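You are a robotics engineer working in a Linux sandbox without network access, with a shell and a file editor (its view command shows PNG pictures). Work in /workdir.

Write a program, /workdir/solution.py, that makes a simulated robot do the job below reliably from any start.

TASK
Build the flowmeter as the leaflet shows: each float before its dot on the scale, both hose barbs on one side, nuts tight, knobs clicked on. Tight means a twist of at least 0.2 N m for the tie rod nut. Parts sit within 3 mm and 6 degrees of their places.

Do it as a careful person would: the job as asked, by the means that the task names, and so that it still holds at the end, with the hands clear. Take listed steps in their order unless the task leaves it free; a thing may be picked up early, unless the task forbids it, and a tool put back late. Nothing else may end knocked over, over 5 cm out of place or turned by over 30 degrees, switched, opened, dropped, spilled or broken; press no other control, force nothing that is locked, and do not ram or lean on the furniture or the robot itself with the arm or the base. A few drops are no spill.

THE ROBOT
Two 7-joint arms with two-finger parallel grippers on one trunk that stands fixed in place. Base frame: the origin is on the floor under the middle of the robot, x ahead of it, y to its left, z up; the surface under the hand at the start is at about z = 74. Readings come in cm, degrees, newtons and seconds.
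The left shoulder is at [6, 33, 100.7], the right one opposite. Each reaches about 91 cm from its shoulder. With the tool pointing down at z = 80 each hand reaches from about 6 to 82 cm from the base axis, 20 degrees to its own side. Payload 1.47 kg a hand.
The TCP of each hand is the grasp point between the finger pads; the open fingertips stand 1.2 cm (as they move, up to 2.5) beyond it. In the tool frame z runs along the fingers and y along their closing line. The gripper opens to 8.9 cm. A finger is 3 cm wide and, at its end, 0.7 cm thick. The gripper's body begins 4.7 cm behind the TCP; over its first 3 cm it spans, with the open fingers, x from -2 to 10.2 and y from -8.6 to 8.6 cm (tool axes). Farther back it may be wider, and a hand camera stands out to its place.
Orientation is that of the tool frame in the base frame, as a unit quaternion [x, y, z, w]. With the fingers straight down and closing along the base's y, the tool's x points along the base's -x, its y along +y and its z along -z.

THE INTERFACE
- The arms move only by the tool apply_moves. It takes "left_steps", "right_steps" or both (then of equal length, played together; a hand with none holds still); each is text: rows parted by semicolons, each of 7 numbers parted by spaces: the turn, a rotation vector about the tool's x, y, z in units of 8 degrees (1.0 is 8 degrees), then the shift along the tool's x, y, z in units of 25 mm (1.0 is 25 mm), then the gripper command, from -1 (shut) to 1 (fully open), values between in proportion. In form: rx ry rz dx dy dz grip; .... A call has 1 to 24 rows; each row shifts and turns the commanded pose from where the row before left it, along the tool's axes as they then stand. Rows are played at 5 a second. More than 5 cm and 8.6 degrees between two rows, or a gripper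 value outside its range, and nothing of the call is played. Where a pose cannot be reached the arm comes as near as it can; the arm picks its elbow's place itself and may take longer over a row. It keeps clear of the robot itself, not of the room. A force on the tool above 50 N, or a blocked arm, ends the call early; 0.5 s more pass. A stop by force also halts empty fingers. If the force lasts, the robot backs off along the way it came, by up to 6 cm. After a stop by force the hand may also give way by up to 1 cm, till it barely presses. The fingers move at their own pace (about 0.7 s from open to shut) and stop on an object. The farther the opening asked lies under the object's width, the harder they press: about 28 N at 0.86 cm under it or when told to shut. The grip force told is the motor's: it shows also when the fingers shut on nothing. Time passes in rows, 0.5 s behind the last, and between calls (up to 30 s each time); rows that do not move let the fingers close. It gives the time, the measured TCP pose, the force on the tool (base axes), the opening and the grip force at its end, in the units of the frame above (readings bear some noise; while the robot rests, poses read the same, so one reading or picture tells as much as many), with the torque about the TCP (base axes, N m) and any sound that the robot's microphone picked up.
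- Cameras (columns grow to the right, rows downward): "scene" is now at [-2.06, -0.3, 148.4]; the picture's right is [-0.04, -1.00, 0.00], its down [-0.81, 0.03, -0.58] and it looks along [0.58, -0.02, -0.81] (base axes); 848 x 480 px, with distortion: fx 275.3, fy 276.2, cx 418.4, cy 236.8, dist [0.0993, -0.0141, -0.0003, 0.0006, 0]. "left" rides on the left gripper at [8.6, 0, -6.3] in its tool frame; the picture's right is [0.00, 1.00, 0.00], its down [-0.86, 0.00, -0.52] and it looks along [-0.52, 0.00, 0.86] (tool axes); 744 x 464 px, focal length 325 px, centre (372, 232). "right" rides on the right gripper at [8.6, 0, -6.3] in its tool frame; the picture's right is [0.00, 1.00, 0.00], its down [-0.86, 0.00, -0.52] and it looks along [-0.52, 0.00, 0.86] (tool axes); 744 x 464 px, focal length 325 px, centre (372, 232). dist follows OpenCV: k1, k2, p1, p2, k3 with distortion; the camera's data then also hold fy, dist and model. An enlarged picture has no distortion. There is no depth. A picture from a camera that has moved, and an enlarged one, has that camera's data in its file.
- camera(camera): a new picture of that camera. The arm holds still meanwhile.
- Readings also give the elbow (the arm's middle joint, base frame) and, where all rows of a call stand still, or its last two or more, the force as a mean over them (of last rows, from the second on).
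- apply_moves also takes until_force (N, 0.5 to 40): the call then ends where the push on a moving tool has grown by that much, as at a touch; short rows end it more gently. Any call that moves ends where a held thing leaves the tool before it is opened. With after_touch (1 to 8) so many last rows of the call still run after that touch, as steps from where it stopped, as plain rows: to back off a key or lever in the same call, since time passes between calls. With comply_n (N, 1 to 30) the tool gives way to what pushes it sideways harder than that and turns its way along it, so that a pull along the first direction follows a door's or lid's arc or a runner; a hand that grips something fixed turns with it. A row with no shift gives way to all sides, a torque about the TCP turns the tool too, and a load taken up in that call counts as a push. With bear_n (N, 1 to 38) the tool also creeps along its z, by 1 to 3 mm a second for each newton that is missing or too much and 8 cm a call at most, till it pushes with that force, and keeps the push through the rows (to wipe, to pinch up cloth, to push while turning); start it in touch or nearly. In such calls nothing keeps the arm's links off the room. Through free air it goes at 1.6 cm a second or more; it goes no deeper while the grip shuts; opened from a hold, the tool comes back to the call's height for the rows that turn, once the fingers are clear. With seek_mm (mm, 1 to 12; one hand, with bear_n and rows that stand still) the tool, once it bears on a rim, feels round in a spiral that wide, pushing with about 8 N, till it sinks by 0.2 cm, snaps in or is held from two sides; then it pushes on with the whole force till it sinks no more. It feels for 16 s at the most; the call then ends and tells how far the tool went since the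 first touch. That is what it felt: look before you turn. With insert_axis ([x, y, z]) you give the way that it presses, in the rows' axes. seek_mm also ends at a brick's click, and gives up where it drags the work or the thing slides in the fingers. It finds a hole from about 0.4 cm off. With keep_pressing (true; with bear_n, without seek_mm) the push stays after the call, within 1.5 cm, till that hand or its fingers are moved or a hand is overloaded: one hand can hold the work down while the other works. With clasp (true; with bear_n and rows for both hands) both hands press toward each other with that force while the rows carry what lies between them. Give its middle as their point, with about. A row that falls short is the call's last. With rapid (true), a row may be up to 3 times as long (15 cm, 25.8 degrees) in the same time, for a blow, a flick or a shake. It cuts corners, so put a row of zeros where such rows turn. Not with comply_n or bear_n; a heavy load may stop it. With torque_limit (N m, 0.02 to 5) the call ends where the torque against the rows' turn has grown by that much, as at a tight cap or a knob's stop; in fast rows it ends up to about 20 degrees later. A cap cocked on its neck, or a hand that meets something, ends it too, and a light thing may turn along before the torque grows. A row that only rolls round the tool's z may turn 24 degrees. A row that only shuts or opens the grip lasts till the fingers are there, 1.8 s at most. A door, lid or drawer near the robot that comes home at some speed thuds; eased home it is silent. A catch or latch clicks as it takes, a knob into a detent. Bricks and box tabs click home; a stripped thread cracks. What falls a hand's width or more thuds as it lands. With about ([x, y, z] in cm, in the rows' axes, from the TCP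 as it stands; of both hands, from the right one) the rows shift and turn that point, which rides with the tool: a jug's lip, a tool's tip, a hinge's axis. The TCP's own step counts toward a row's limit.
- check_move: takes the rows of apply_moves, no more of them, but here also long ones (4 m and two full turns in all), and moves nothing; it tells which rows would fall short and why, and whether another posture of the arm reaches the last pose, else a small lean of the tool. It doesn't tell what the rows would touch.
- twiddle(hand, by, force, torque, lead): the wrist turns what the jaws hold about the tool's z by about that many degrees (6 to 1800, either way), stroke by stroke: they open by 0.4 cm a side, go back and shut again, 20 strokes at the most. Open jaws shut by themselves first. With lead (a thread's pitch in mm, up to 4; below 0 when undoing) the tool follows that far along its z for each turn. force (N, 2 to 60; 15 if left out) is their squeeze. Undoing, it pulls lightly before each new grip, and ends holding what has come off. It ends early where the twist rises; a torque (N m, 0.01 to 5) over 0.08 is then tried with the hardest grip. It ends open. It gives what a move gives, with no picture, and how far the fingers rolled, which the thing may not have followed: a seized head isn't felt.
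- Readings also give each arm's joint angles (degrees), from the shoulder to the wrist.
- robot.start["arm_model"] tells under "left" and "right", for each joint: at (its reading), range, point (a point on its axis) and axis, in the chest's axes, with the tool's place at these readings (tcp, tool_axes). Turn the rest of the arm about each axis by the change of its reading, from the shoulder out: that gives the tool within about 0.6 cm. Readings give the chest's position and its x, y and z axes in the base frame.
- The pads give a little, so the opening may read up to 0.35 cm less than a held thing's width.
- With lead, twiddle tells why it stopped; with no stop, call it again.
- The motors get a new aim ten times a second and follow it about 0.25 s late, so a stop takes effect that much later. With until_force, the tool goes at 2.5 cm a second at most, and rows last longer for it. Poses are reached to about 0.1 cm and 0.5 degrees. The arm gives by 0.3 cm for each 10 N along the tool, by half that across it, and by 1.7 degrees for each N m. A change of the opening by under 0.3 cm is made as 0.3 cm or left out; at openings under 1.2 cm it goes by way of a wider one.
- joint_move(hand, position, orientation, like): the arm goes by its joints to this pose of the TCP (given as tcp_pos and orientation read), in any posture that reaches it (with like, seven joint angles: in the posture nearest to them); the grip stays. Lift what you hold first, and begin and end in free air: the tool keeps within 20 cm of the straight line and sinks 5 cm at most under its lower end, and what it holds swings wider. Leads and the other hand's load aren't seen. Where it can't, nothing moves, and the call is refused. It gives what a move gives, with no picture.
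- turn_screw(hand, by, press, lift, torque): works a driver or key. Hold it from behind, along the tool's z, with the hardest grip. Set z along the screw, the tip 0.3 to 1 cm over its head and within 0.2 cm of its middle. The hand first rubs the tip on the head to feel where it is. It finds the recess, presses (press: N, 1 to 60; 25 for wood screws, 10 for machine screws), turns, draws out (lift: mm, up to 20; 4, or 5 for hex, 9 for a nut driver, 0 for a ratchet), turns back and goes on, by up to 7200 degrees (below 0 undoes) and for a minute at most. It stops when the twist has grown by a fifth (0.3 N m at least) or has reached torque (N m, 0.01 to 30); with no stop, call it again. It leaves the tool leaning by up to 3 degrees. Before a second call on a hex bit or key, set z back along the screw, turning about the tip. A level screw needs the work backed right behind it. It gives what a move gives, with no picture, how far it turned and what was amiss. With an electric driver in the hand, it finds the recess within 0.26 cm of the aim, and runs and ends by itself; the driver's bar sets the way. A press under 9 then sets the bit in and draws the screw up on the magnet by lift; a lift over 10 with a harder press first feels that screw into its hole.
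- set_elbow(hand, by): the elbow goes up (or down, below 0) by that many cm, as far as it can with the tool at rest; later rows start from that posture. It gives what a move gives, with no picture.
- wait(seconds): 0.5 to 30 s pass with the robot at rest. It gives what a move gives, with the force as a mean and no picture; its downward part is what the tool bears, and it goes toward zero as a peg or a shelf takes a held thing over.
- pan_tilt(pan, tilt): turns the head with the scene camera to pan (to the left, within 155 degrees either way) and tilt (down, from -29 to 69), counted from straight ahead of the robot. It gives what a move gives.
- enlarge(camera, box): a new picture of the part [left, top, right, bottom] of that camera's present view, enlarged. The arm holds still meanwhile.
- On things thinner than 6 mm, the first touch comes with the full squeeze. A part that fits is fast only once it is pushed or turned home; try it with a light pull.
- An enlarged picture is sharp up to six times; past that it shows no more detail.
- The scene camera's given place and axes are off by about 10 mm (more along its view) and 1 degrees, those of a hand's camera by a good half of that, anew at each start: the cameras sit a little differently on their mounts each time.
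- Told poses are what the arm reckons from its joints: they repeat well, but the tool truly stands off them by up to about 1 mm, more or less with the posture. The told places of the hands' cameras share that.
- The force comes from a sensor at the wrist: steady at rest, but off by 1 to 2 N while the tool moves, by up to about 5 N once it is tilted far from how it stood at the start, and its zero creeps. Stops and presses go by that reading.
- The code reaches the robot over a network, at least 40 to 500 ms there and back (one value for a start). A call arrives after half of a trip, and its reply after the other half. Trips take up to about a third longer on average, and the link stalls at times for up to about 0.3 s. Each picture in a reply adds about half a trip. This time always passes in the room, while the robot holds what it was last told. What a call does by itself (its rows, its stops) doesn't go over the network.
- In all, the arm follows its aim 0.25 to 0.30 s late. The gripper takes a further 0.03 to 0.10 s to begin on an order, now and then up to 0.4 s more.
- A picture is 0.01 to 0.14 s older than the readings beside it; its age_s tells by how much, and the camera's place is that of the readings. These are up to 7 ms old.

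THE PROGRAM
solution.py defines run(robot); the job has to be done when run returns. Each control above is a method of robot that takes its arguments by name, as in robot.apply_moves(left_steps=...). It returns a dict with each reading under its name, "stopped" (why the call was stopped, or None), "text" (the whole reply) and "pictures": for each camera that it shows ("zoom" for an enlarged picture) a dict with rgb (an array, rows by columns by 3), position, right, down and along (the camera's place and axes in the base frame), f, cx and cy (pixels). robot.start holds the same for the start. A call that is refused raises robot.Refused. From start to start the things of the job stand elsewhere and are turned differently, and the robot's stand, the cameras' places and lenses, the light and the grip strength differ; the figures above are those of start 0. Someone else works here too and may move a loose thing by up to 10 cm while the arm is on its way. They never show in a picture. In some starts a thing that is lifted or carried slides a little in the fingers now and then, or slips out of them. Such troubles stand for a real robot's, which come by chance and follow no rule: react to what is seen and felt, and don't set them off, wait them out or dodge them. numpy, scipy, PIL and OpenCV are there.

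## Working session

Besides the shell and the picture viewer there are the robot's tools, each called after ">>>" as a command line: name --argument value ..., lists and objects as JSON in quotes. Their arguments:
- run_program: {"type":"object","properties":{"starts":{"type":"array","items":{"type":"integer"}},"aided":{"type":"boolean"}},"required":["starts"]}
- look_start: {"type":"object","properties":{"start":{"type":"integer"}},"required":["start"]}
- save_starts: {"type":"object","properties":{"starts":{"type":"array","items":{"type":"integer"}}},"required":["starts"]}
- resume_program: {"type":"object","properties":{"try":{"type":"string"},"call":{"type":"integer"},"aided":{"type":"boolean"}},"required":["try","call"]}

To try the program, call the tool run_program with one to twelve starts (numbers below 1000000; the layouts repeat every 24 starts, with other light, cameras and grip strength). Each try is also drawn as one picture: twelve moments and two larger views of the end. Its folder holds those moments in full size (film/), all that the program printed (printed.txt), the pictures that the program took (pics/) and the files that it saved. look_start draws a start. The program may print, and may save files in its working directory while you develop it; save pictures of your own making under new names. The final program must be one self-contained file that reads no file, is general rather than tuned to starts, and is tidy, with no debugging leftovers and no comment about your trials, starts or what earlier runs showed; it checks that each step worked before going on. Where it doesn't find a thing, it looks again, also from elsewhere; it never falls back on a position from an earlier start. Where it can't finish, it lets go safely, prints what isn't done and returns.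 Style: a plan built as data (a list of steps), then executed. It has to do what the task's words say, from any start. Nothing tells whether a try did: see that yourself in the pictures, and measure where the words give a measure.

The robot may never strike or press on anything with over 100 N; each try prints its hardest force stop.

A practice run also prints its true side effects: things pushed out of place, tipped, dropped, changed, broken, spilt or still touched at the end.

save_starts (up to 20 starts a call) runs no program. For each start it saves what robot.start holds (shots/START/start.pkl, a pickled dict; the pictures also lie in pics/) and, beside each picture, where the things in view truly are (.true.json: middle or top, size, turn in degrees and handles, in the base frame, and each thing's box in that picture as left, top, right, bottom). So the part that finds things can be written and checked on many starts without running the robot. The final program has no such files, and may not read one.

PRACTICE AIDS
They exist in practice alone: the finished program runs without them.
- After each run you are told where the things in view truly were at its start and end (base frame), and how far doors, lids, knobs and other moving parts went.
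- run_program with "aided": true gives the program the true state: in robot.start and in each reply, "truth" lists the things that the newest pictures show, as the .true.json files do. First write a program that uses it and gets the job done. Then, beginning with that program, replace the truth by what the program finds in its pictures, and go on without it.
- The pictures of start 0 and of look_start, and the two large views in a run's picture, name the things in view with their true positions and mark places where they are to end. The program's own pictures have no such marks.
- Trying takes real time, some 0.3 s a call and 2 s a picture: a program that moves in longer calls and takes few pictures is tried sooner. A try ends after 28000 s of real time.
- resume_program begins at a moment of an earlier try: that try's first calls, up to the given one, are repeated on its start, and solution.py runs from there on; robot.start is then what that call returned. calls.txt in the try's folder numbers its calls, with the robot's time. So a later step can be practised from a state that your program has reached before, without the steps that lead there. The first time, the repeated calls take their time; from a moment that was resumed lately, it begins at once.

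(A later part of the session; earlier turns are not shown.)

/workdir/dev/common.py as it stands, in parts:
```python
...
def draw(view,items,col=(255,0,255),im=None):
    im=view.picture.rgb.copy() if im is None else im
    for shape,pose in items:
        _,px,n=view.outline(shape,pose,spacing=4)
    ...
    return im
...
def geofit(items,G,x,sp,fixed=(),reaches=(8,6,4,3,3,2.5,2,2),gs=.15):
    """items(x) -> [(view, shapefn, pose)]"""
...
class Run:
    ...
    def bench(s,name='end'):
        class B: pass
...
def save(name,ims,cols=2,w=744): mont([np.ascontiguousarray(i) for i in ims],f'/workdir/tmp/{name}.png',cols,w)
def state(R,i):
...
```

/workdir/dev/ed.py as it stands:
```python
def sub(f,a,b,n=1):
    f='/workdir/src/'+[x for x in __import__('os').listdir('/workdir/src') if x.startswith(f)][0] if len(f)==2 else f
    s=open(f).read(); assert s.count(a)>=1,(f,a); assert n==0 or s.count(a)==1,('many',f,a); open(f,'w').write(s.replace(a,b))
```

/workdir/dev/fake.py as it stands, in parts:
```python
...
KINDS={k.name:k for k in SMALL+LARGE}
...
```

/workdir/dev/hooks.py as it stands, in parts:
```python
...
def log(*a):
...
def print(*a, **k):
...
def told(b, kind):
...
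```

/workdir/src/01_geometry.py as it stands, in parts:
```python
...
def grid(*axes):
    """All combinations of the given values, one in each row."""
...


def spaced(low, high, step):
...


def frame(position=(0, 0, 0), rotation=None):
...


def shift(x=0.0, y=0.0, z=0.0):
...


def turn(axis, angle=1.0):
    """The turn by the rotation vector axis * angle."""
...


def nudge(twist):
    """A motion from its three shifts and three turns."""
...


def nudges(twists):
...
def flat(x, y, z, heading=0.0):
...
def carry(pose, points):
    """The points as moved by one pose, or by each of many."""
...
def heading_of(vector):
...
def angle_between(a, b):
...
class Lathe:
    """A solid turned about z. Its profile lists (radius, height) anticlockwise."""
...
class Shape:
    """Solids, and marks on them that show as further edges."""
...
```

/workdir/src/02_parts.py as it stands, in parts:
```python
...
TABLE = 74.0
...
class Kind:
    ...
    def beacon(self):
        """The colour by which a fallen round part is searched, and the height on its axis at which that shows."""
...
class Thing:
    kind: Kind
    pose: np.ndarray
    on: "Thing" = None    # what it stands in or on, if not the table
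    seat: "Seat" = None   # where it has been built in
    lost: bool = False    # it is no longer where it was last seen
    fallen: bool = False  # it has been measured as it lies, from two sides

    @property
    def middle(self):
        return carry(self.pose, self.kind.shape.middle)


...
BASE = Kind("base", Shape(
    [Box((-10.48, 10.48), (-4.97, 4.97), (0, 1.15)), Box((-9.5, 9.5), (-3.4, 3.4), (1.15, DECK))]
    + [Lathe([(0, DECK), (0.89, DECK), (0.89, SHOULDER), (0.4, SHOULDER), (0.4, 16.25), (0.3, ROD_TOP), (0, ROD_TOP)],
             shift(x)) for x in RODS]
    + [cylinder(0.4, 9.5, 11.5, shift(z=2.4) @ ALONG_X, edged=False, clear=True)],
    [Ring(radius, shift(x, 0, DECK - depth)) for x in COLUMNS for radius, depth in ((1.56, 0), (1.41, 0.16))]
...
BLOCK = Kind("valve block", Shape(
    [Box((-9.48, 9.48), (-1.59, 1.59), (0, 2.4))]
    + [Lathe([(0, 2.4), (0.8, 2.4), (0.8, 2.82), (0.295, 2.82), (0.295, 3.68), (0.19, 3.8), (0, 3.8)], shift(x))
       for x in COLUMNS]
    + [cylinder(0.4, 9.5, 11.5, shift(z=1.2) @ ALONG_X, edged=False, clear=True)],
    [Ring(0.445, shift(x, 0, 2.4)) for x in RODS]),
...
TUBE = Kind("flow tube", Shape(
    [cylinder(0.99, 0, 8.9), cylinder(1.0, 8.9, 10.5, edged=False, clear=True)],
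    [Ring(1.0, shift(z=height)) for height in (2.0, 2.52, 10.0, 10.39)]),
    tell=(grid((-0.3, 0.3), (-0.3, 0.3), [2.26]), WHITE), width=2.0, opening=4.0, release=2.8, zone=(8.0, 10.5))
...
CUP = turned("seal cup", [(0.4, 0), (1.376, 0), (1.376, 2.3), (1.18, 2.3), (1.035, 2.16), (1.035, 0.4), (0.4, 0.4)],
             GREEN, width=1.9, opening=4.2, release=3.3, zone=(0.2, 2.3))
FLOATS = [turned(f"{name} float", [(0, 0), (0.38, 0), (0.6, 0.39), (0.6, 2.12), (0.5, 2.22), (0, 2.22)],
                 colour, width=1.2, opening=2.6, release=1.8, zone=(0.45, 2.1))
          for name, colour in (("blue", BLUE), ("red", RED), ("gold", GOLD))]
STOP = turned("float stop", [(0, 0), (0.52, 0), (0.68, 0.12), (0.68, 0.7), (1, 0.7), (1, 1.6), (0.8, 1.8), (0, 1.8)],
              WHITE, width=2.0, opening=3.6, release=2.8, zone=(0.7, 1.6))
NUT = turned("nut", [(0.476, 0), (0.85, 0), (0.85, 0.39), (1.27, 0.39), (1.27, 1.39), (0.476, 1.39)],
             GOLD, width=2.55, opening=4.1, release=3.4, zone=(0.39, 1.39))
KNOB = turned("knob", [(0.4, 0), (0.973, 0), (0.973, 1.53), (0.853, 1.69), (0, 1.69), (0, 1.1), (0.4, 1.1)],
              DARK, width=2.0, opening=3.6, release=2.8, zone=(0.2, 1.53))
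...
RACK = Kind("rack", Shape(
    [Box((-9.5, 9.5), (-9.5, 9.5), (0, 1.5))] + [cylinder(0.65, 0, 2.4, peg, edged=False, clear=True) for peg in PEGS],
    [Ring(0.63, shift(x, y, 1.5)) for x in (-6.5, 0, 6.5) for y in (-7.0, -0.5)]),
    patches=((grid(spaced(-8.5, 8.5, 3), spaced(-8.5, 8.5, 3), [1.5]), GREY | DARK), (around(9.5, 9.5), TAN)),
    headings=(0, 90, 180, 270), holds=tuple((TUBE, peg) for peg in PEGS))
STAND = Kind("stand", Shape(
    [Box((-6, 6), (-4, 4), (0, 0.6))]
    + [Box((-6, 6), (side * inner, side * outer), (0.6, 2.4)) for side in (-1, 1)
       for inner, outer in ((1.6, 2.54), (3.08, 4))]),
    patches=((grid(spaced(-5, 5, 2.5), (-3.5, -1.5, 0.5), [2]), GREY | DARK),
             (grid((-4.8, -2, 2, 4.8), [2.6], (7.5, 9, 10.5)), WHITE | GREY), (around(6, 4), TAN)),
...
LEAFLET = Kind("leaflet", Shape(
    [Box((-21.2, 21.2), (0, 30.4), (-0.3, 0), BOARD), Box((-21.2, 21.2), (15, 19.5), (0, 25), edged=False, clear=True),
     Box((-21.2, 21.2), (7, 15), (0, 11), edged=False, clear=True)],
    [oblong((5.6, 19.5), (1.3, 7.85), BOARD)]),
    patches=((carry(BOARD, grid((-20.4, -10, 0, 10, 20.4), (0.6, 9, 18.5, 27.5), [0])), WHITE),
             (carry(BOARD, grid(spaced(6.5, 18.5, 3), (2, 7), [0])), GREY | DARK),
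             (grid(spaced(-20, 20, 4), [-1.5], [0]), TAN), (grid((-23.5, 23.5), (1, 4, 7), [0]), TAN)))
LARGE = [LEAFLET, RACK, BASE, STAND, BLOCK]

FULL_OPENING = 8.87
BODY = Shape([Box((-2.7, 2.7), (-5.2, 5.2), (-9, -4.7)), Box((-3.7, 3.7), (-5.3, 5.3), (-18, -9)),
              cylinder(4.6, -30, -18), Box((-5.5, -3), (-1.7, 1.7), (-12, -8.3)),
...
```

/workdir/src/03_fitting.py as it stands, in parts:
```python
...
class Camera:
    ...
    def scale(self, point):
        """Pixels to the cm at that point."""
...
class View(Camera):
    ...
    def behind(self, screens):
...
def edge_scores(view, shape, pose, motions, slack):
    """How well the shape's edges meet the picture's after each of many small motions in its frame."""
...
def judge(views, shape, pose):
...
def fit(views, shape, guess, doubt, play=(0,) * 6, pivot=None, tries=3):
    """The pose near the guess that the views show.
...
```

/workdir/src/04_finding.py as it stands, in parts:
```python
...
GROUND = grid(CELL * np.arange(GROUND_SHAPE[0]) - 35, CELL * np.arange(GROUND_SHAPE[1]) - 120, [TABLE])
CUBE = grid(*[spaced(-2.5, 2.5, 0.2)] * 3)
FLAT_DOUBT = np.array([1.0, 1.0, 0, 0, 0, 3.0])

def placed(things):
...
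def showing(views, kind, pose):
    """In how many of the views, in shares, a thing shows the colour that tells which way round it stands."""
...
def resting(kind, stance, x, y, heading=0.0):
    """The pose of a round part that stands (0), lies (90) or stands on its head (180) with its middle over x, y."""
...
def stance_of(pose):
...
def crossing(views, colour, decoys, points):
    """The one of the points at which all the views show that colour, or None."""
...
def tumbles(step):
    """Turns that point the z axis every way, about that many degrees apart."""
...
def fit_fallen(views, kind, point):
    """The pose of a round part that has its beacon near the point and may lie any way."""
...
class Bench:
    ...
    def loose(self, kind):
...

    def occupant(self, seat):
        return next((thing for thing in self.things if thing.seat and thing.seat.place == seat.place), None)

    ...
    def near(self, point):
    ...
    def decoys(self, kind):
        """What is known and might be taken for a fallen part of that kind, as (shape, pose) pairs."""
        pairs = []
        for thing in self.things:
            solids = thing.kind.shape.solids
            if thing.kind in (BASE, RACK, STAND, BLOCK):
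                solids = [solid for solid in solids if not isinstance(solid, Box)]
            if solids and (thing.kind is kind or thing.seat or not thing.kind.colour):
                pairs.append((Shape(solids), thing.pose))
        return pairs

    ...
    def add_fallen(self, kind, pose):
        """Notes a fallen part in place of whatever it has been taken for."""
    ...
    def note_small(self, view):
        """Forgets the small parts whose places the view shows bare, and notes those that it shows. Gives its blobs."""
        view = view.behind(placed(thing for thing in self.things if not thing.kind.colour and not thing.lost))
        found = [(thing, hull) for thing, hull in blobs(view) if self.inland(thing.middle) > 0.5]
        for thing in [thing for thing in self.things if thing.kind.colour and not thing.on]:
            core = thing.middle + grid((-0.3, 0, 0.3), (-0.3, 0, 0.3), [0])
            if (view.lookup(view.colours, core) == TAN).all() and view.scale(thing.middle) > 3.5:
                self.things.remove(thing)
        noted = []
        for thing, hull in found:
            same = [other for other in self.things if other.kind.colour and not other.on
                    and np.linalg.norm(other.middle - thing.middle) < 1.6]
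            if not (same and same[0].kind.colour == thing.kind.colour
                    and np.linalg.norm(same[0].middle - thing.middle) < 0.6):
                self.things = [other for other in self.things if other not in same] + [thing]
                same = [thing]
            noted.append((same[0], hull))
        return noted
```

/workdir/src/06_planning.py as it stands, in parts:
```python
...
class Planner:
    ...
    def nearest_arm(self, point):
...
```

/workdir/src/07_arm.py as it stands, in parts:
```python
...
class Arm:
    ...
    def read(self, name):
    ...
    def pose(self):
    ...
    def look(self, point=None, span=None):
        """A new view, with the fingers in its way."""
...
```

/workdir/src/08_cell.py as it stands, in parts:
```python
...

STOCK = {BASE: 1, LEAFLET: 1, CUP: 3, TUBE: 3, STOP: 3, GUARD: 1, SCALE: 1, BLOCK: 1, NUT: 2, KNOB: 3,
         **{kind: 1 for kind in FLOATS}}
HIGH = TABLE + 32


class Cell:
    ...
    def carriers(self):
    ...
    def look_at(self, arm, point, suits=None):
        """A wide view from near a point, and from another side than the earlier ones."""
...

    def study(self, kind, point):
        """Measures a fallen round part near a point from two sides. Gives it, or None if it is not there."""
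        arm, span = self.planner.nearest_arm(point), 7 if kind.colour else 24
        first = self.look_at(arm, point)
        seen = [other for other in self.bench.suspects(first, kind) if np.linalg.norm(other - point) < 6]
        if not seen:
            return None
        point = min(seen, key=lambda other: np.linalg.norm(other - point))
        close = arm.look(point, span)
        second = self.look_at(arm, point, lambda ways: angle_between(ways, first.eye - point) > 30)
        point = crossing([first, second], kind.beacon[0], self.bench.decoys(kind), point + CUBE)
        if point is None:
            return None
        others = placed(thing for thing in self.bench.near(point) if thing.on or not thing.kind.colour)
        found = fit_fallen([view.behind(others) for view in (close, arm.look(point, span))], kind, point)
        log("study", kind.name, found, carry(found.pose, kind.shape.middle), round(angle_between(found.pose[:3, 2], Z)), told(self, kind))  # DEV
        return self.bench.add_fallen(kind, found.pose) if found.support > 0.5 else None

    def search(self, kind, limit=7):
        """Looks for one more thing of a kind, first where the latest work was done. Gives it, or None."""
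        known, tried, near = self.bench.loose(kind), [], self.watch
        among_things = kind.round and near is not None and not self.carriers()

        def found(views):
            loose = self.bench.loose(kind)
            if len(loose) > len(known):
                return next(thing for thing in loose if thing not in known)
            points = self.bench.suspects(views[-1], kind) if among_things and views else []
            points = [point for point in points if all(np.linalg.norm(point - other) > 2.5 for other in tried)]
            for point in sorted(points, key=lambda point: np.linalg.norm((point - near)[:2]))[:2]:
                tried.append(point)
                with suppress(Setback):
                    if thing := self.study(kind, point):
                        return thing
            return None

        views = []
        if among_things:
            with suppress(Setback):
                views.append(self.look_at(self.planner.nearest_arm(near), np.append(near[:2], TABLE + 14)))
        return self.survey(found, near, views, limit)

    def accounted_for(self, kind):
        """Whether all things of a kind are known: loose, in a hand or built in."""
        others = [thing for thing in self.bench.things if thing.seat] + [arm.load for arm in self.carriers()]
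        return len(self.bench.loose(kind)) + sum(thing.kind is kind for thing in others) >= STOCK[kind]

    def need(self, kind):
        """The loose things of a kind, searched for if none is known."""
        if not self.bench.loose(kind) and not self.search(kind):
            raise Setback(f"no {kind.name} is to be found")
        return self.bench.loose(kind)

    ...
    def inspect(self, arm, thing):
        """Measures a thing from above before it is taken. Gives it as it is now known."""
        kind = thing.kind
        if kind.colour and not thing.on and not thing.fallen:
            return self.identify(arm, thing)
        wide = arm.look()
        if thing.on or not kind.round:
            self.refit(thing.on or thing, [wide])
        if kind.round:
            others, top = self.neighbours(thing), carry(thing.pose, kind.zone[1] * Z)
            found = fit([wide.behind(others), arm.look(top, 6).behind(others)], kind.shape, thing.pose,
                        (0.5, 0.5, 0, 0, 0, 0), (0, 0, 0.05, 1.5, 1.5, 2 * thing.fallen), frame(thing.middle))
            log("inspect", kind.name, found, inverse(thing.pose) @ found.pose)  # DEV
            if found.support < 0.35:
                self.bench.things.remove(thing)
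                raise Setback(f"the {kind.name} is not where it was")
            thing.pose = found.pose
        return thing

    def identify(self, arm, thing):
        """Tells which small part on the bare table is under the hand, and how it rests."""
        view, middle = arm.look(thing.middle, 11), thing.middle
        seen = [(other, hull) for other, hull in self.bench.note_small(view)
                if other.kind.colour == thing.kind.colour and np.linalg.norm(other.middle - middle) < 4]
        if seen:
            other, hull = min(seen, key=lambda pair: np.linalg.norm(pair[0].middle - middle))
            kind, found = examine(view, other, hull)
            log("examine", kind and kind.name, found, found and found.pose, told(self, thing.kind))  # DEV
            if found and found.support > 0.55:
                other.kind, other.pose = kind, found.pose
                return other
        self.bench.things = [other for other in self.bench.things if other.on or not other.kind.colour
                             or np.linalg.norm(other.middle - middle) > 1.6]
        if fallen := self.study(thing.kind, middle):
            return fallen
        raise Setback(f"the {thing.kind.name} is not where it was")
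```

```bash
cd /workdir; cp -r src old/src_018a; cat > tmp/e.py <<'EOF'
exec(open('/workdir/dev/ed.py').read())
# stock as a field of the bench
sub('08','''STOCK = {BASE: 1, LEAFLET: 1, CUP: 3, TUBE: 3, STOP: 3, GUARD: 1, SCALE: 1, BLOCK: 1, NUT: 2, KNOB: 3,
         **{kind: 1 for kind in FLOATS}}
''','')
sub('02','''LARGE = [LEAFLET, RACK, BASE, STAND, BLOCK]
''','''LARGE = [LEAFLET, RACK, BASE, STAND, BLOCK]
STOCK = {BASE: 1, LEAFLET: 1, CUP: 3, TUBE: 3, STOP: 3, GUARD: 1, SCALE: 1, BLOCK: 1, NUT: 2, KNOB: 3,
         **{kind: 1 for kind in FLOATS}}
''')
sub('02','''    lost: bool = False    # it is no longer where it was last seen''','''    lost: bool = False    # it has not turned out to be where it was seen''')
sub('04','''            if solids and (thing.kind is kind or thing.seat or not thing.kind.colour):''',
'''            doubtful = thing.kind.colour and not thing.seat and self.count(thing.kind) > STOCK[thing.kind]
            if solids and (thing.kind is kind or not doubtful):''')
sub('04','''    def occupant(self, seat):''','''    def count(self, kind):
        return len(self.loose(kind)) + sum(thing.kind is kind for thing in self.things if thing.seat)

    def occupant(self, seat):''')
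sub('04','''            if not (same and same[0].kind.colour == thing.kind.colour
                    and np.linalg.norm(same[0].middle - thing.middle) < 0.6):''','''            if not (same and same[0].kind.colour == thing.kind.colour
                    and (same[0].lost or np.linalg.norm(same[0].middle - thing.middle) < 0.6)):''')
sub('08','''        others = [thing for thing in self.bench.things if thing.seat] + [arm.load for arm in self.carriers()]
        return len(self.bench.loose(kind)) + sum(thing.kind is kind for thing in others) >= STOCK[kind]''',
'''        return self.bench.count(kind) + sum(arm.load.kind is kind for arm in self.carriers()) >= STOCK[kind]''')
sub('08','''        if not self.bench.loose(kind) and not self.search(kind):
''','''        if not self.bench.loose(kind) and not self.search(kind):
            self.bench.things = [thing for thing in self.bench.things if not (thing.lost and thing.kind.round)]
''')
s=open('/workdir/src/08_cell.py').read()
a=s.index('    def study(self'); b=s.index('    def search(self')
s=s[:a]+'''    def study(self, kind, view, point):
        """Measures from two more sides a fallen round part that a view shows toward a point. Gives it, or None."""
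        arm, (colour, height), close = self.planner.nearest_arm(point), kind.beacon, []
        for reach in (height, 0):
            back, earlier = view.eye - point, view
            points = point + grid(NEARBY, NEARBY, spaced(-2.5, 2.5 + reach, 0.2)) @ [X, Y, back / back[2]]
            focus = np.maximum(points.mean(0), (-np.inf, -np.inf, TABLE + height))
            view = self.look_at(arm, focus, lambda ways: angle_between(ways, back) > 30)
            point = crossing([earlier, view], colour, self.bench.decoys(kind), points)
            if point is None:
                return None
            close.append(arm.look(point, 7 if kind.colour else 24))
        others = placed(thing for thing in self.bench.near(point) if thing.on or not thing.kind.colour)
        found = fit_fallen([view.behind(others) for view in close], kind, point)
        log("study", kind.name, found, carry(found.pose, kind.shape.middle), round(angle_between(found.pose[:3, 2], Z)), told(self, kind))  # DEV
        return self.bench.add_fallen(kind, found.pose) if found.support > 0.6 else None

'''+s[b:]
open('/workdir/src/08_cell.py','w').write(s)
sub('08','HIGH = TABLE + 32\n','HIGH = TABLE + 32\nNEARBY = spaced(-2, 2, 0.2)\n')
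sub('04','CUBE = grid(*[spaced(-2.5, 2.5, 0.2)] * 3)\n','')
sub('08','self.study(kind, point):','self.study(kind, views[-1], point):')
sub('08','''        if fallen := self.study(thing.kind, middle):
            return fallen
''','''        if fallen := self.study(thing.kind, view, middle):
            return fallen
        self.bench.things.append(replace(thing, lost=True))
''')
sub('08','''            if found.support < 0.35:
                self.bench.things.remove(thing)''','''            if found.support < 0.55:
                self.bench.things.remove(thing)''')
EOF
python tmp/e.py; cat > dev/t6.py <<'EOF'
exec(open('/workdir/dev/fake.py').read())
import re
CUBE = grid(*[spaced(-2.5, 2.5, 0.2)] * 3)
KN={**KINDS,TUBE.name:TUBE}
def studies(pre):
    for d in sorted(glob.glob('/workdir/runs/'+pre+'*')):
        R=Run(os.path.basename(d))
        for m in re.finditer(r'\[(\d+) \d+s\] study (.*?) sup (.*)',open(d+'/log.txt').read()):
            yield R,int(m[1]),KN[m[2]],m[3]
if __name__=='__main__':
  for R,c,kind,old in studies(sys.argv[1]):
    if sys.argv[2:] and str(c) not in sys.argv[2:]: continue
    pics=[i for i in R.files if i<=c][-4:]; v=[R.view(i) for i in pics]; b=state(R,c).bench
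    txt=open(R.dir+'/log.txt').read(); m=re.findall(r'\[%d \d+s\] crossing \S+ \[(.*?)\]'%(c-1),txt); point=np.array(m[-1].split(),float)
    others=placed(t for t in b.near(point) if t.on or not t.kind.colour); t0=time.time()
    f=fit_fallen([x.behind(others) for x in (v[1],v[3])],kind,point)
    print(R.dir[-11:],c,kind.name,'NEW %.2f/%d'%(f.support,f.tested),carry(f.pose,kind.shape.middle).round(2),round(angle_between(f.pose[:3,2],Z)),'%.0fs'%(time.time()-t0),'OLD',old[:150],flush=True)
EOF
sed -n '/^def fit_fallen/,/^class Bench/p' src/04*
```

```text
def fit_fallen(views, kind, point):
    """The pose of a round part that has its beacon near the point and may lie any way."""
    shape, (colour, height) = kind.shape, kind.beacon
    step = 23 if kind.colour else 5
    poses = frame(point) @ tumbles(step) @ shift(z=-height)
    if kind.tell:
        poses = poses[carry(poses, shape.middle[None])[:, 0, 2] > TABLE]
        poses = poses[np.argsort([-showing(views, kind, pose) for pose in poses])[:80]]
    motions = nudges(grid(*[spaced(-0.6, 0.6, 0.3)] * 3, [0], [0], [0]))
    scores = np.array([sum(edge_scores(view, shape, pose, motions, round(0.15 * view.scale(point))) for view in views)
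                       for pose in poses])
    guesses = [poses[index] @ motions[np.argmax(scores[index])] for index in np.argsort(-scores.max(1))[:7]]

    def refine(guess):
        return fit(views, shape, guess, (0.25, 0.25, 0.25, 0.6 * step, 0.6 * step, 0), tries=1)

    fits = sorted(map(refine, guesses), key=lambda found: -found.support)
    fits += [refine(found.pose @ shift(z=shape.high[2]) @ turn(X, 180)) for found in fits[:2]]
    log("fallen", kind.name, *[(round(f.support, 2), round(angle_between(f.pose[:3, 2], Z))) for f in fits])  # DEV
    best = max(fits, key=lambda found: found.support * min(1, found.tested / 100))
    axis, tilt = best.pose[:3, 2], angle_between(best.pose[:3, 2], Z)
    tilt = 180 * round(tilt / 180) if abs(tilt - 90) > 90 - 0.3 * step else tilt
    return replace(best, pose=flat(*carry(best.pose, shape.middle), heading_of(axis)) @ turn(Y, tilt) @ frame(-shape.middle))


class Bench:
```

```bash
cd /workdir; cat > tmp/e.py <<'EOF'
s=open('/workdir/src/04_finding.py').read()
a=s.index('def fit_fallen('); b=s.index('class Bench:')
s=s[:a]+'''def fit_fallen(views, kind, point):
    """The pose of a round part that has its beacon near the point and may lie any way."""
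    shape, step = kind.shape, 23 if kind.colour else 5

    def foot(poses):
        return carry(poses, shape.cloud)[..., 2].min(-1) - TABLE

    def anyhow(guess):
        found = fit(views, shape, guess, (0.25, 0.25, 0.25, 0.6 * step, 0.6 * step, 0), tries=1)
        return replace(found, support=found.support - max(0, -foot(found.pose) - 0.1))

    def on_table(guess):
        stance, middle = stance_of(guess), carry(guess, shape.middle)
        guess = resting(kind, stance, *middle[:2], heading_of(guess[:3, 2]))
        found = fit(views, shape, guess, (0.6, 0.6, 0, 0, 0, 10 * (stance == 90)), (0, 0, 0.08, 0, 0, 0),
                    frame(carry(guess, shape.middle)), tries=2)
        return replace(found, support=found.support + 0.05)

    poses = frame(point) @ tumbles(step) @ shift(z=-kind.beacon[1])
    if kind.tell:
        poses = poses[foot(poses) > min(-1.2, foot(poses).max() - 0.1)]
        poses = poses[np.argsort([-showing(views, kind, pose) for pose in poses])[:80]]
    motions = nudges(grid(*[spaced(-0.6, 0.6, 0.3)] * 3, [0], [0], [0]))
    scores = np.array([sum(edge_scores(view, shape, pose, motions, round(0.15 * view.scale(point))) for view in views)
                       for pose in poses])
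    guesses = [poses[index] @ motions[np.argmax(scores[index])] for index in np.argsort(-scores.max(1))[:7]]
    fits = sorted(map(anyhow, guesses), key=lambda found: -found.support)[:2]
    fits += [anyhow(found.pose @ shift(z=shape.high[2]) @ turn(X, 180)) for found in fits]
    fits += [on_table(found.pose) for found in fits if foot(found.pose) < 0.7]
    log("fallen", kind.name, *[(round(f.support, 2), round(angle_between(f.pose[:3, 2], Z))) for f in fits])  # DEV
    best = max(fits, key=lambda found: found.support * min(1, found.tested / 100))
    axis, tilt = best.pose[:3, 2], angle_between(best.pose[:3, 2], Z)
    tilt = 180 * round(tilt / 180) if abs(tilt - 90) > 90 - 0.3 * step else tilt
    middle = flat(*carry(best.pose, shape.middle), heading_of(axis))
    return replace(best, pose=middle @ turn(Y, tilt) @ frame(-shape.middle))


'''+s[b:]
open('/workdir/src/04_finding.py','w').write(s)
EOF
python tmp/e.py; python dev/t6.py 017 2>&1 | cut -c1-230
```

```text
017_start11 155 flow tube NEW 0.28/278 [41.11 18.17 74.99] 90 3s OLD 0.23/258 [41.19 17.59 73.71] 76 TRUTH [([54.1, 19.6, 79.3], 0), ([63.1, 37.1, 80.7], 0), ([63.0, 30.6, 80.7], 0)]
017_start11 218 flow tube NEW 0.83/367 [49.48  9.62 75.05] 90 3s OLD 0.78/367 [49.46  9.63 75.05] 89 TRUTH [([49.4, 9.7, 75.0], 90), ([53.6, 3.6, 81.9], 0), ([54.1, 12.2, 80.5], 0)]
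017_start11 237 flow tube NEW 0.57/302 [45.94  8.41 80.7 ] 160 3s OLD 0.57/302 [45.94  8.4  80.7 ] 160 TRUTH [([49.7, 11.1, 75.0], 90), ([53.6, 3.6, 81.9], 0), ([55.7, 17.4, 75.6], 96)]
017_start13 103 seal cup NEW 0.52/467 [ 66.42 -27.27  83.1 ] 76 3s OLD 0.53/369 [ 66.37 -27.51  83.31] 105 TRUTH [([56.5, -4.8, 77.3], 0), ([66.8, -24.7, 76.7], 41), ([34.8, -31.0, 75.1], 0)]
017_start13 160 nut NEW 1.02/428 [ 54.28 -35.25  74.74] 0 4s OLD 0.97/429 [ 54.28 -35.25  74.75] 0 
017_start13 226 nut NEW 1.02/368 [ 54.3  -35.27  74.67] 0 5s OLD 0.97/366 [ 54.3  -35.28  74.67] 0 
017_start13 372 flow tube NEW 0.56/499 [67.6   6.88 80.72] 17 3s OLD 0.39/428 [67.84  8.73 79.89] 171 TRUTH [([55.2, 29.7, 80.7], 0), ([63.7, 7.2, 75.0], 90), ([54.1, 16.7, 80.7], 0)]
017_start13 380 flow tube NEW 0.95/414 [63.56  7.12 74.98] 90 4s OLD 0.90/413 [63.56  7.12 74.99] 90 TRUTH [([55.2, 29.7, 80.7], 0), ([63.7, 7.2, 75.0], 90), ([54.1, 16.7, 80.7], 0)]
017_start13 390 nut NEW 0.36/509 [70.08 22.68 75.24] 90 5s OLD 0.30/577 [69.   22.68 74.81] 131 
017_start13 435 flow tube NEW 0.37/350 [63.76 13.18 75.  ] 90 3s OLD 0.27/288 [70.47  6.   74.79] 85 TRUTH [([61.9, 16.2, 75.0], 90), ([63.7, 7.2, 75.0], 90), ([56.6, -4.7, 81.8], 0)]
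017_start13 441 flow tube NEW 0.48/388 [67.4   8.54 79.23] 0 3s OLD 0.39/375 [71.05  9.17 77.97] 124 TRUTH [([61.9, 16.2, 75.0], 90), ([63.7, 7.2, 75.0], 90), ([56.6, -4.7, 81.8], 0)]
017_start13 468 nut NEW 0.37/386 [70.04 22.7  75.26] 90 5s OLD 0.30/567 [69.22 22.4  75.07] 126 
017_start13 476 nut NEW 1.00/431 [ 34.82 -20.47  74.78] 0 4s OLD 0.95/431 [ 34.84 -20.48  74.8 ] 0 
017_start13 491 flow tube NEW 0.41/363 [66.59  6.87 79.23] 180 4s OLD 0.34/272 [69.71  8.13 80.13] 145 TRUTH [([61.9, 16.2, 75.0], 90), ([64.2, 6.0, 75.0], 90), ([56.6, -4.7, 81.8], 0)]
017_start13 499 flow tube NEW 0.92/350 [64.09  5.88 74.98] 90 3s OLD 0.88/350 [64.09  5.88 74.99] 90 TRUTH [([61.9, 16.2, 75.0], 90), ([64.2, 6.0, 75.0], 90), ([56.6, -4.7, 81.8], 0)]
017_start13 550 blue float NEW 0.71/318 [62.22 11.96 75.26] 110 4s OLD 0.70/318 [62.22 11.96 75.26] 110 TRUTH [([67.0, 8.6, 75.1], 0)]
017_start13 565 flow tube NEW 0.91/326 [61.83 16.21 74.97] 90 2s OLD 0.66/304 [61.46 16.03 74.03] 110 TRUTH [([61.9, 16.3, 75.0], 90), ([52.7, -5.1, 81.8], 0), ([56.6, -4.7, 81.9], 0)]
017_start13 681 float stop NEW 0.15/465 [ 58.74 -64.94  75.01] 90 5s OLD 0.07/427 [ 59.79 -65.8   71.64] 95 TRUTH [([40.1, 37.2, 74.9], 0), ([72.4, 7.8, 74.9], 0), ([68.7, 32.6, 74.9], 0)]
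017_start13 1337 nut NEW 0.91/426 [ 48.6  -28.13  74.5 ] 0 4s OLD 0.90/423 [ 48.56 -28.14  74.38] 0 
017_start19 30 seal cup NEW 0.85/585 [41.68 -3.34 75.25] 180 6s OLD 0.85/585 [41.68 -3.34 75.25] 180 TRUTH [([58.8, -6.9, 75.1], 0), ([29.3, -21.8, 75.1], 0), ([41.7, -3.4, 75.1], 180)]
017_start19 50 seal cup NEW 0.97/548 [41.78 -3.24 75.25] 180 7s OLD 0.92/549 [41.78 -3.24 75.26] 180 TRUTH [([58.8, -6.9, 75.1], 0), ([29.3, -21.8, 75.1], 0), ([41.7, -3.3, 75.1], 180)]
017_start19 70 seal cup NEW 1.03/495 [41.75 -3.11 75.19] 180 6s OLD 0.98/495 [41.75 -3.11 75.19] 180 
017_start19 84 seal cup NEW 0.88/498 [41.72 -3.1  75.29] 180 7s OLD 0.85/499 [41.71 -3.11 75.25] 180 
017_start19 204 flow tube NEW 0.34/249 [38.67 33.43 75.  ] 90 3s OLD 0.22/268 [38.76 34.01 74.32] 76 TRUTH [([50.0, 29.0, 80.7], 0), ([48.4, -4.0, 81.9], 0), ([51.1, 0.4, 82.9], 0)]
017_start19 313 flow tube NEW 0.33/275 [38.97 33.33 75.  ] 90 2s OLD 0.24/282 [38.49 34.15 74.23] 81 TRUTH [([48.6, -7.8, 81.8], 0), ([48.4, -4.0, 81.9], 0), ([43.8, -0.9, 78.4], 97)]
017_start19 352 flow tube NEW 0.25/316 [46.12 34.44 75.  ] 90 2s OLD 0.18/305 [38.34 34.15 74.96] 75 TRUTH [([48.6, -7.8, 81.8], 0), ([48.4, -4.0, 81.9], 0), ([43.8, -0.9, 78.4], 97)]
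017_start19 383 float stop NEW 0.15/489 [ 61.06 -69.4   77.86] 82 4s OLD 0.15/490 [ 61.06 -69.42  77.85] 81 TRUTH [([44.7, 11.4, 74.9], 180), ([63.4, 1.4, 74.9], 0), ([64.9, 16.7, 74.9], 0)]
017_start19 399 flow tube NEW 0.52/365 [38.17 -1.27 82.73] 175 4s OLD 0.68/227 [43.71 -0.68 78.76] 82 TRUTH [([48.6, -7.8, 81.8], 0), ([48.4, -4.0, 81.9], 0), ([43.8, -0.9, 78.4], 97)]
017_start19 729 nut NEW 0.56/488 [ 73.9  -18.34  78.19] 104 4s OLD 0.56/489 [ 73.9  -18.34  78.2 ] 104 
017_start19 762 nut NEW 0.62/237 [40.7  -0.63 75.27] 90 4s OLD 0.65/230 [41.17 -1.   75.56] 87 
```

```bash
cd /workdir; cat > tmp/a.py <<'EOF'
__name__='x'
exec(open('/workdir/dev/t6.py').read())
_LOGGING[0]=True; ims=[]
for R,c,kind,old in studies('017'):
    if c not in (1337,399,762): continue
    pics=[i for i in R.files if i<=c][-4:]; v=[R.view(i) for i in pics]; b=state(R,c).bench
    txt=open(R.dir+'/log.txt').read(); m=re.findall(r'\[%d \d+s\] crossing \S+ \[(.*?)\]'%(c-1),txt); point=np.array(m[-1].split(),float)
    print(point, re.findall(r'\[%d \d+s\] fallen.*'%c,txt))
    others=placed(t for t in b.near(point) if t.on or not t.kind.colour); t0=time.time()
    vs=[x.behind(others) for x in (v[1],v[3])]
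    f=fit_fallen(vs,kind,point)
    ims+=[draw(x,[(kind.shape,f.pose)]) for x in vs]
save('a',ims,2,700)
EOF
python tmp/a.py
```

```text
Traceback (most recent call last):
  File "/workdir/tmp/a.py", line 2, in <module>
    exec(open('/workdir/dev/t6.py').read())
    ~~~~^^^^^^^^^^^^^^^^^^^^^^^^^^^^^^^^^^^
  File "<string>", line 1, in <module>
  File "<string>", line 1, in <module>
  File "<string>", line 5, in <module>
  File "/workdir/src/02_parts.py", line 33, in <module>
    @dataclass(eq=False)
     ~~~~~~~~~^^^^^^^^^^
AttributeError: 'NoneType' object has no attribute '__dict__'. Did you mean: '__dir__'?
```

View /workdir/tmp/a.png

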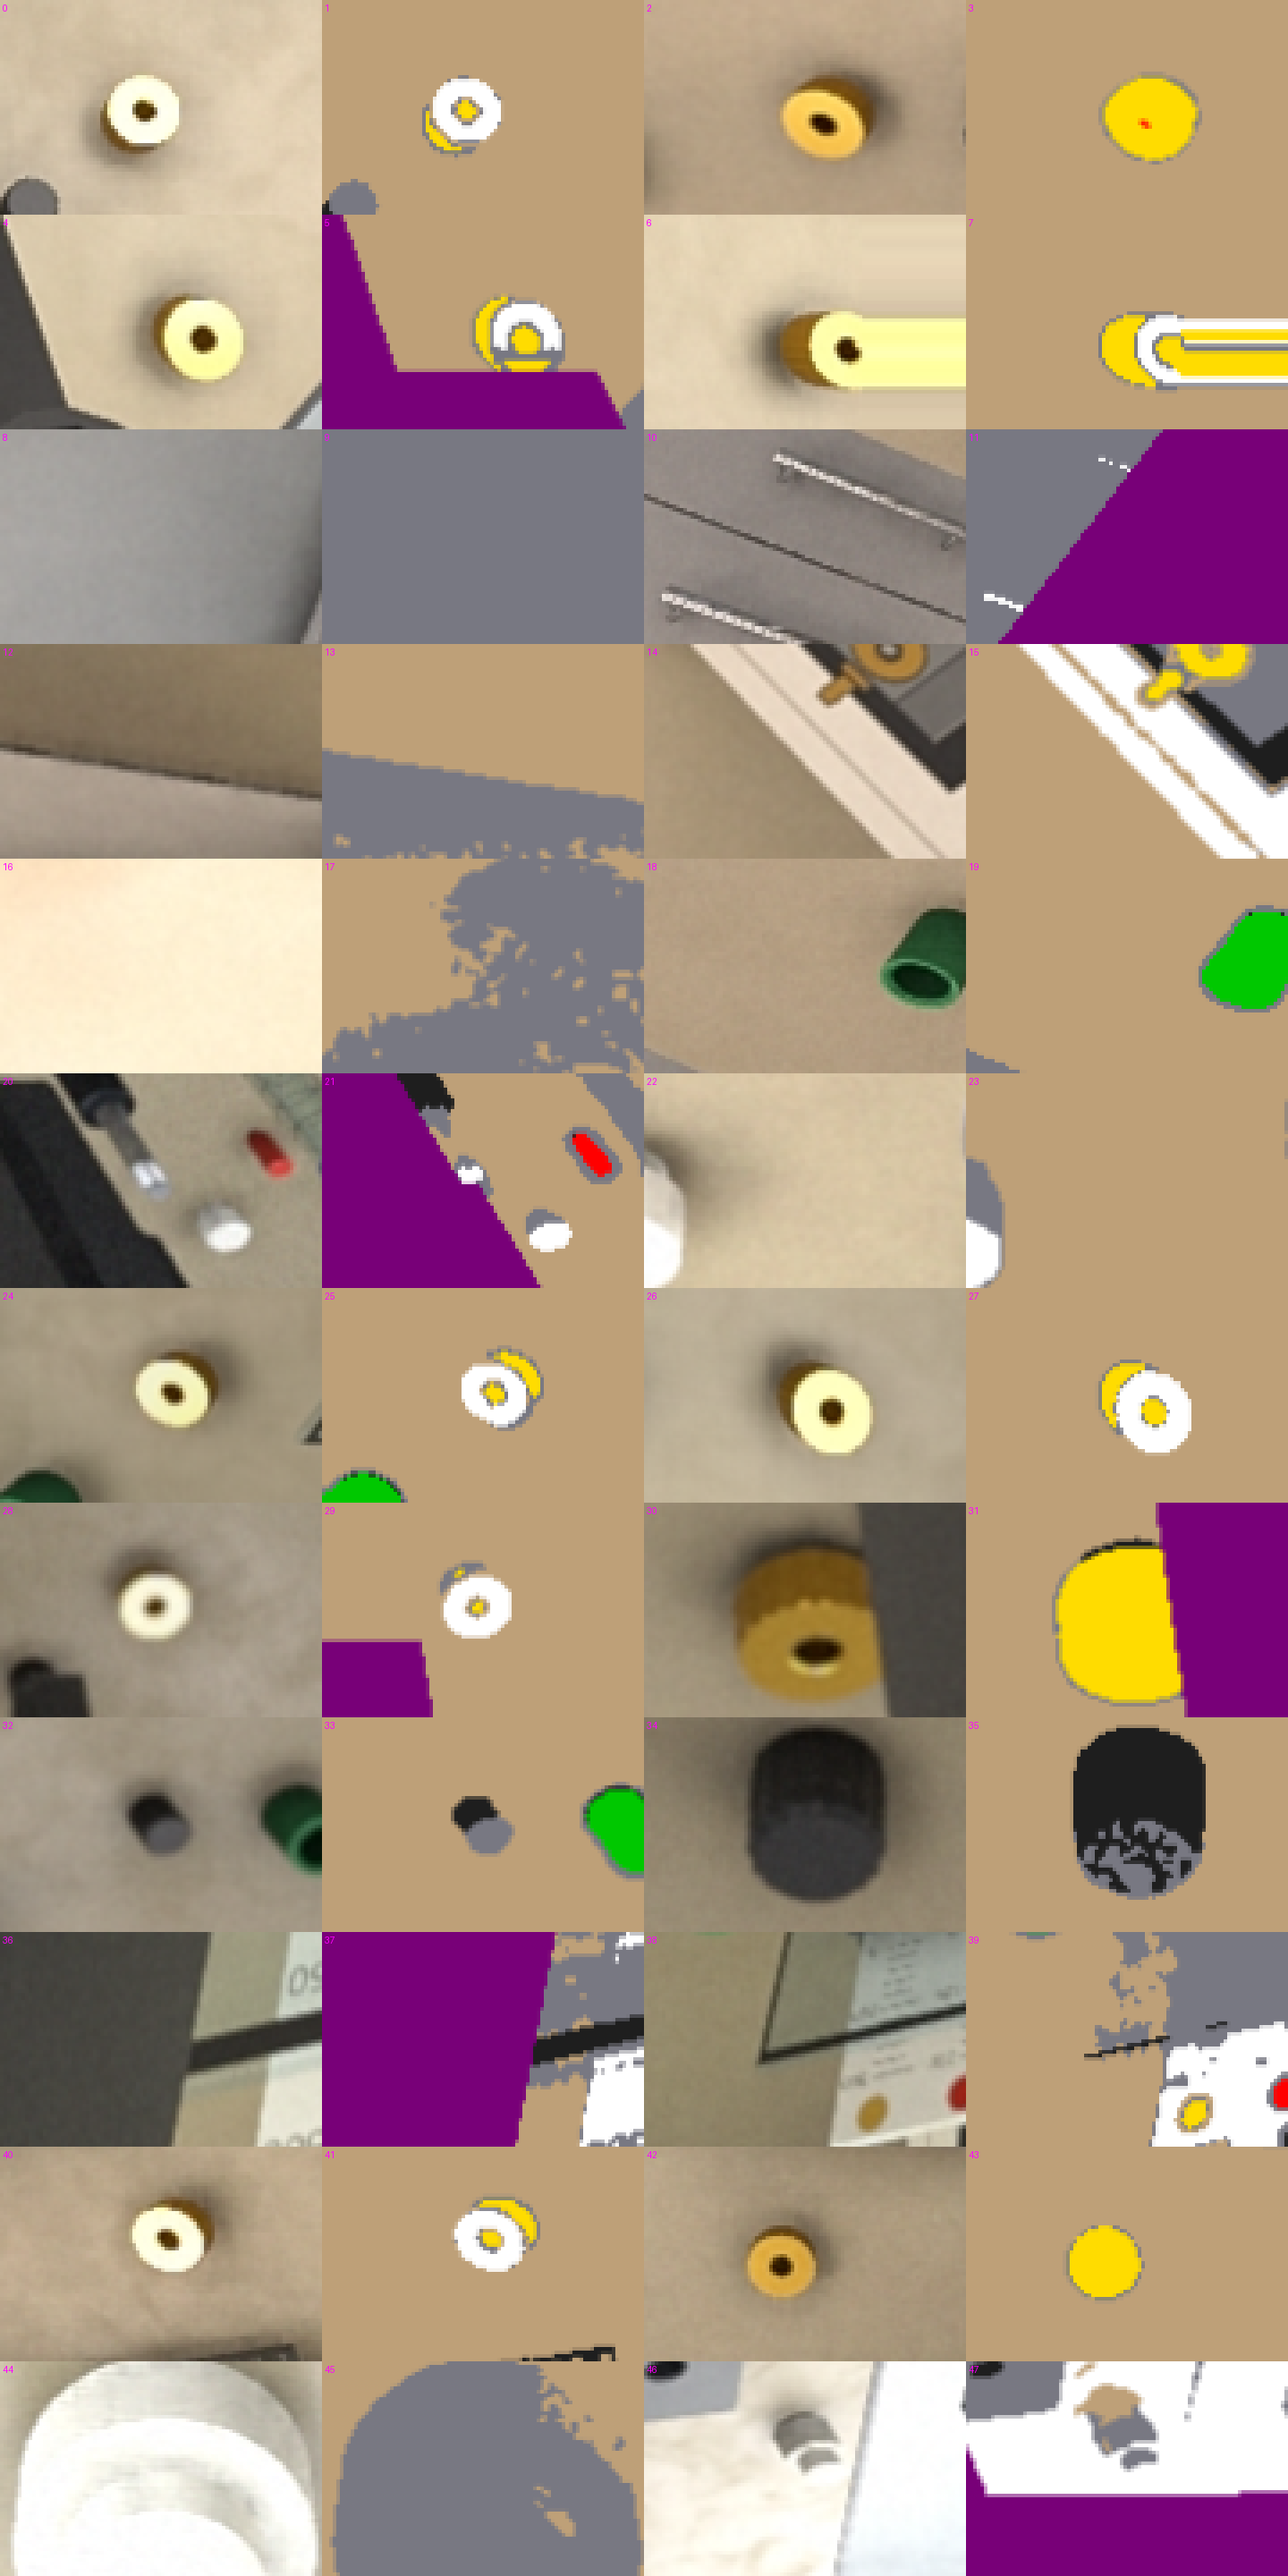

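```bash
cd /workdir; sed -i "s/^if __name__=='__main__':/if sys.argv[0].endswith('t6.py'):/" dev/t6.py; sed -i '1d' tmp/a.py; python tmp/a.py
```

```text
[ 48.59 -28.06  74.4 ] ['[1337 2640s] fallen nut (np.float64(0.81), 179) (np.float64(0.81), 179) (np.float64(0.78), 176) (np.float64(0.78), 177) (np.float64(0.77), 176) (np.float64(0.69), 174) (np.float64(0.54), 149) (np.float64(0.9), 1) (np.float64(0.9), 1)']
    fallen nut (np.float64(0.81), 179) (np.float64(0.8), 178) (np.float64(0.68), 1) (np.float64(0.67), 1) (np.float64(0.85), 180) (np.float64(0.83), 180) (np.float64(0.91), 0) (np.float64(0.91), 0)
[38.83 -1.35 78.65] ['[399 1028s] fallen flow tube (np.float64(0.64), 98) (np.float64(0.63), 100) (np.float64(0.51), 167) (np.float64(0.5), 165) (np.float64(0.48), 168) (np.float64(0.47), 173) (np.float64(0.45), 161) (np.float64(0.68), 82) (np.float64(0.66), 81)']
    fallen flow tube (np.float64(0.52), 175) (np.float64(0.5), 167) (np.float64(0.46), 5) (np.float64(0.52), 15)
[41.05 -0.89 75.5 ] ['[762 2137s] fallen nut (np.float64(0.65), 87) (np.float64(0.65), 64) (np.float64(0.6), 157) (np.float64(0.58), 154) (np.float64(0.56), 118) (np.float64(0.5), 141) (np.float64(0.48), 77) (np.float64(0.6), 86) (np.float64(0.51), 105)']
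    fallen nut (np.float64(0.61), 158) (np.float64(0.56), 121) (np.float64(0.62), 20) (np.float64(0.6), 59) (np.float64(0.62), 90)
```

View /workdir/tmp/a.png

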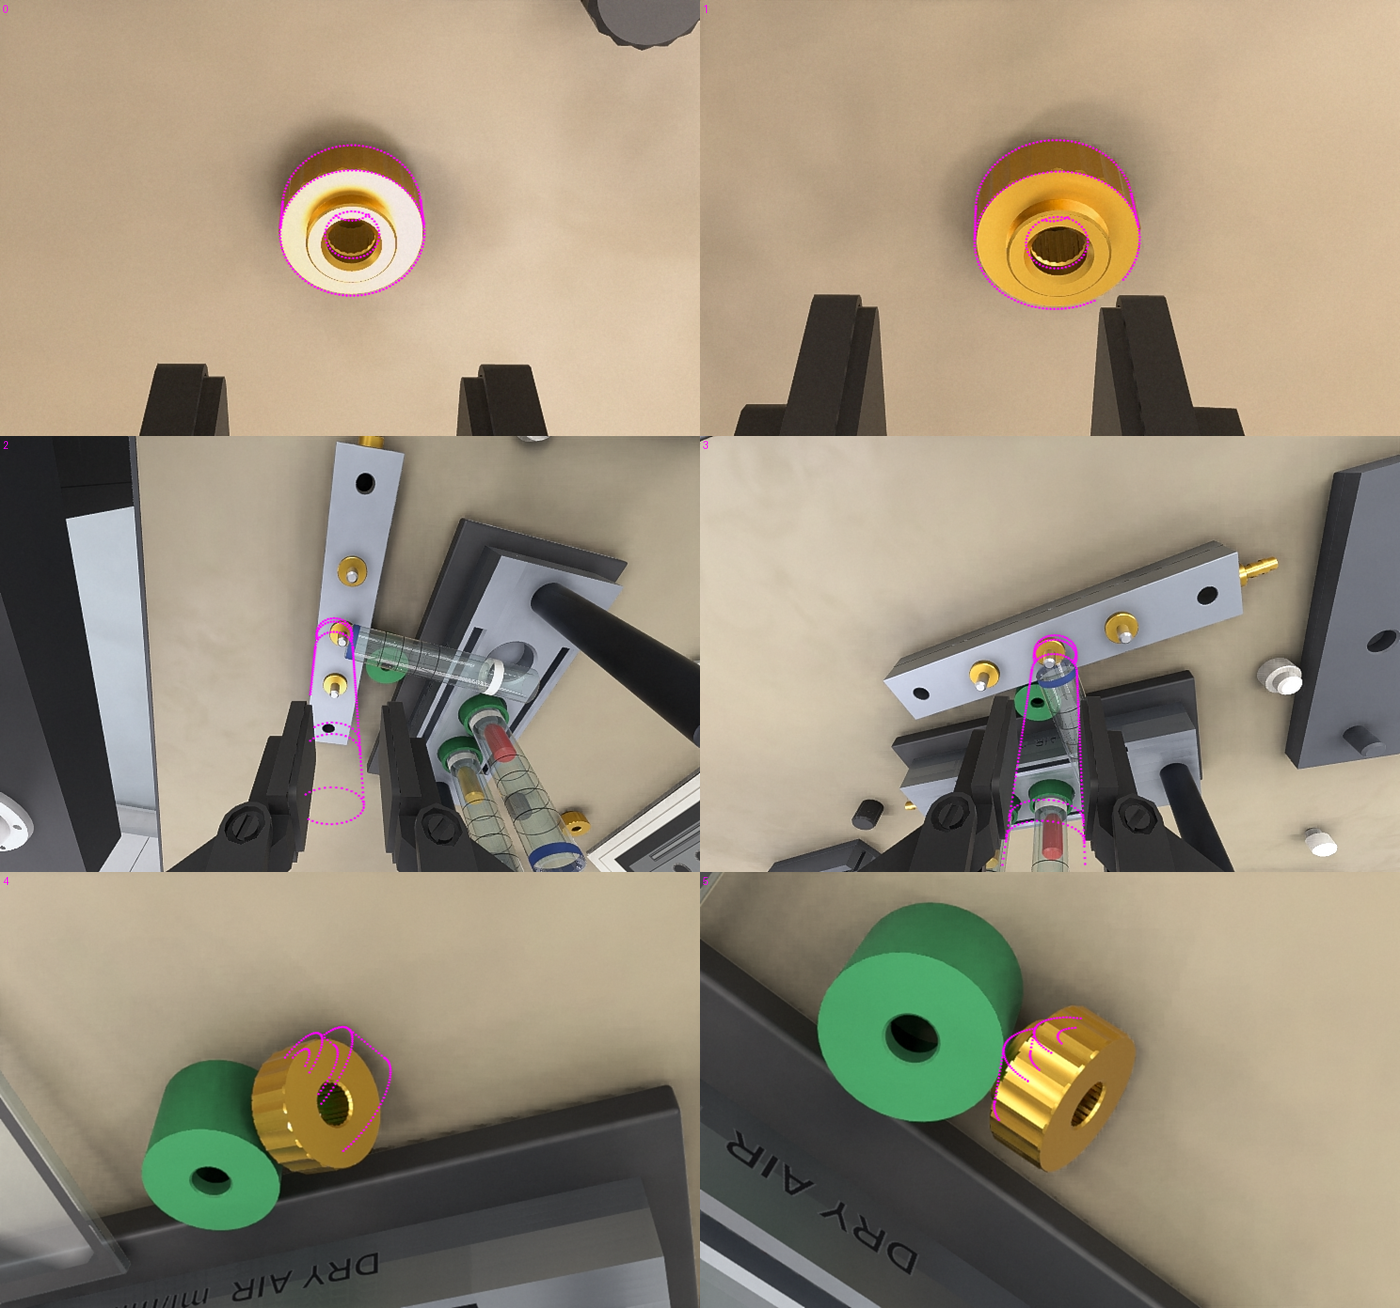

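```bash
cd /workdir; cat > tmp/a.py <<'EOF'
exec(open('/workdir/dev/t6.py').read())
R=Run('017_start13'); pics=[i for i in R.files if i<=1337][-4:]; v=[R.view(i) for i in pics]; vs=[v[1],v[3]]
def sf(G): return Shape([Lathe([(G['cs'],0),(G['cr'],0),(G['r'],G['ch']),(G['r'],G['h']),(1.27,G['h']),(1.27,1.39),(G['hole'],1.39),(G['hole'],G['d'])])])
G=dict(cs=.54,cr=.76,r=.85,ch=.09,h=.39,hole=.42,d=.12)
P=lambda x: resting(NUT,180,48.57,-28.14)@nudge(np.r_[x,0])
G,x=geofit(lambda x:[(w,sf,P(x)) for w in vs],G,np.zeros(5),(.3,.3,.1,1,1),reaches=(5,4,3,3,2.5,2,2),gs=.05)
print(x, judge(vs,sf(G),P(x)))
ims=[cv2.resize(draw(w,[(sf(G),P(x))])[130:350,260:480],None,fx=3,fy=3,interpolation=cv2.INTER_CUBIC) for w in vs]
save('a',ims,2,660)
EOF
python tmp/a.py
```

```text
{'cs': 0.532, 'cr': 0.755, 'r': 0.845, 'ch': 0.278, 'h': 0.419, 'hole': 0.4, 'd': 0.302} med 0.5411501787602901
[ 0.011  0.009 -0.102  0.202 -0.117] Fit(pose=array([[ -1.   ,   0.   ,   0.002,  48.559],
       [ -0.   ,   1.   ,  -0.004, -28.131],
       [ -0.002,  -0.004,  -1.   ,  75.492],
       [  0.   ,   0.   ,   0.   ,   1.   ]]), support=np.float64(0.9125382592353933), tested=781)
```

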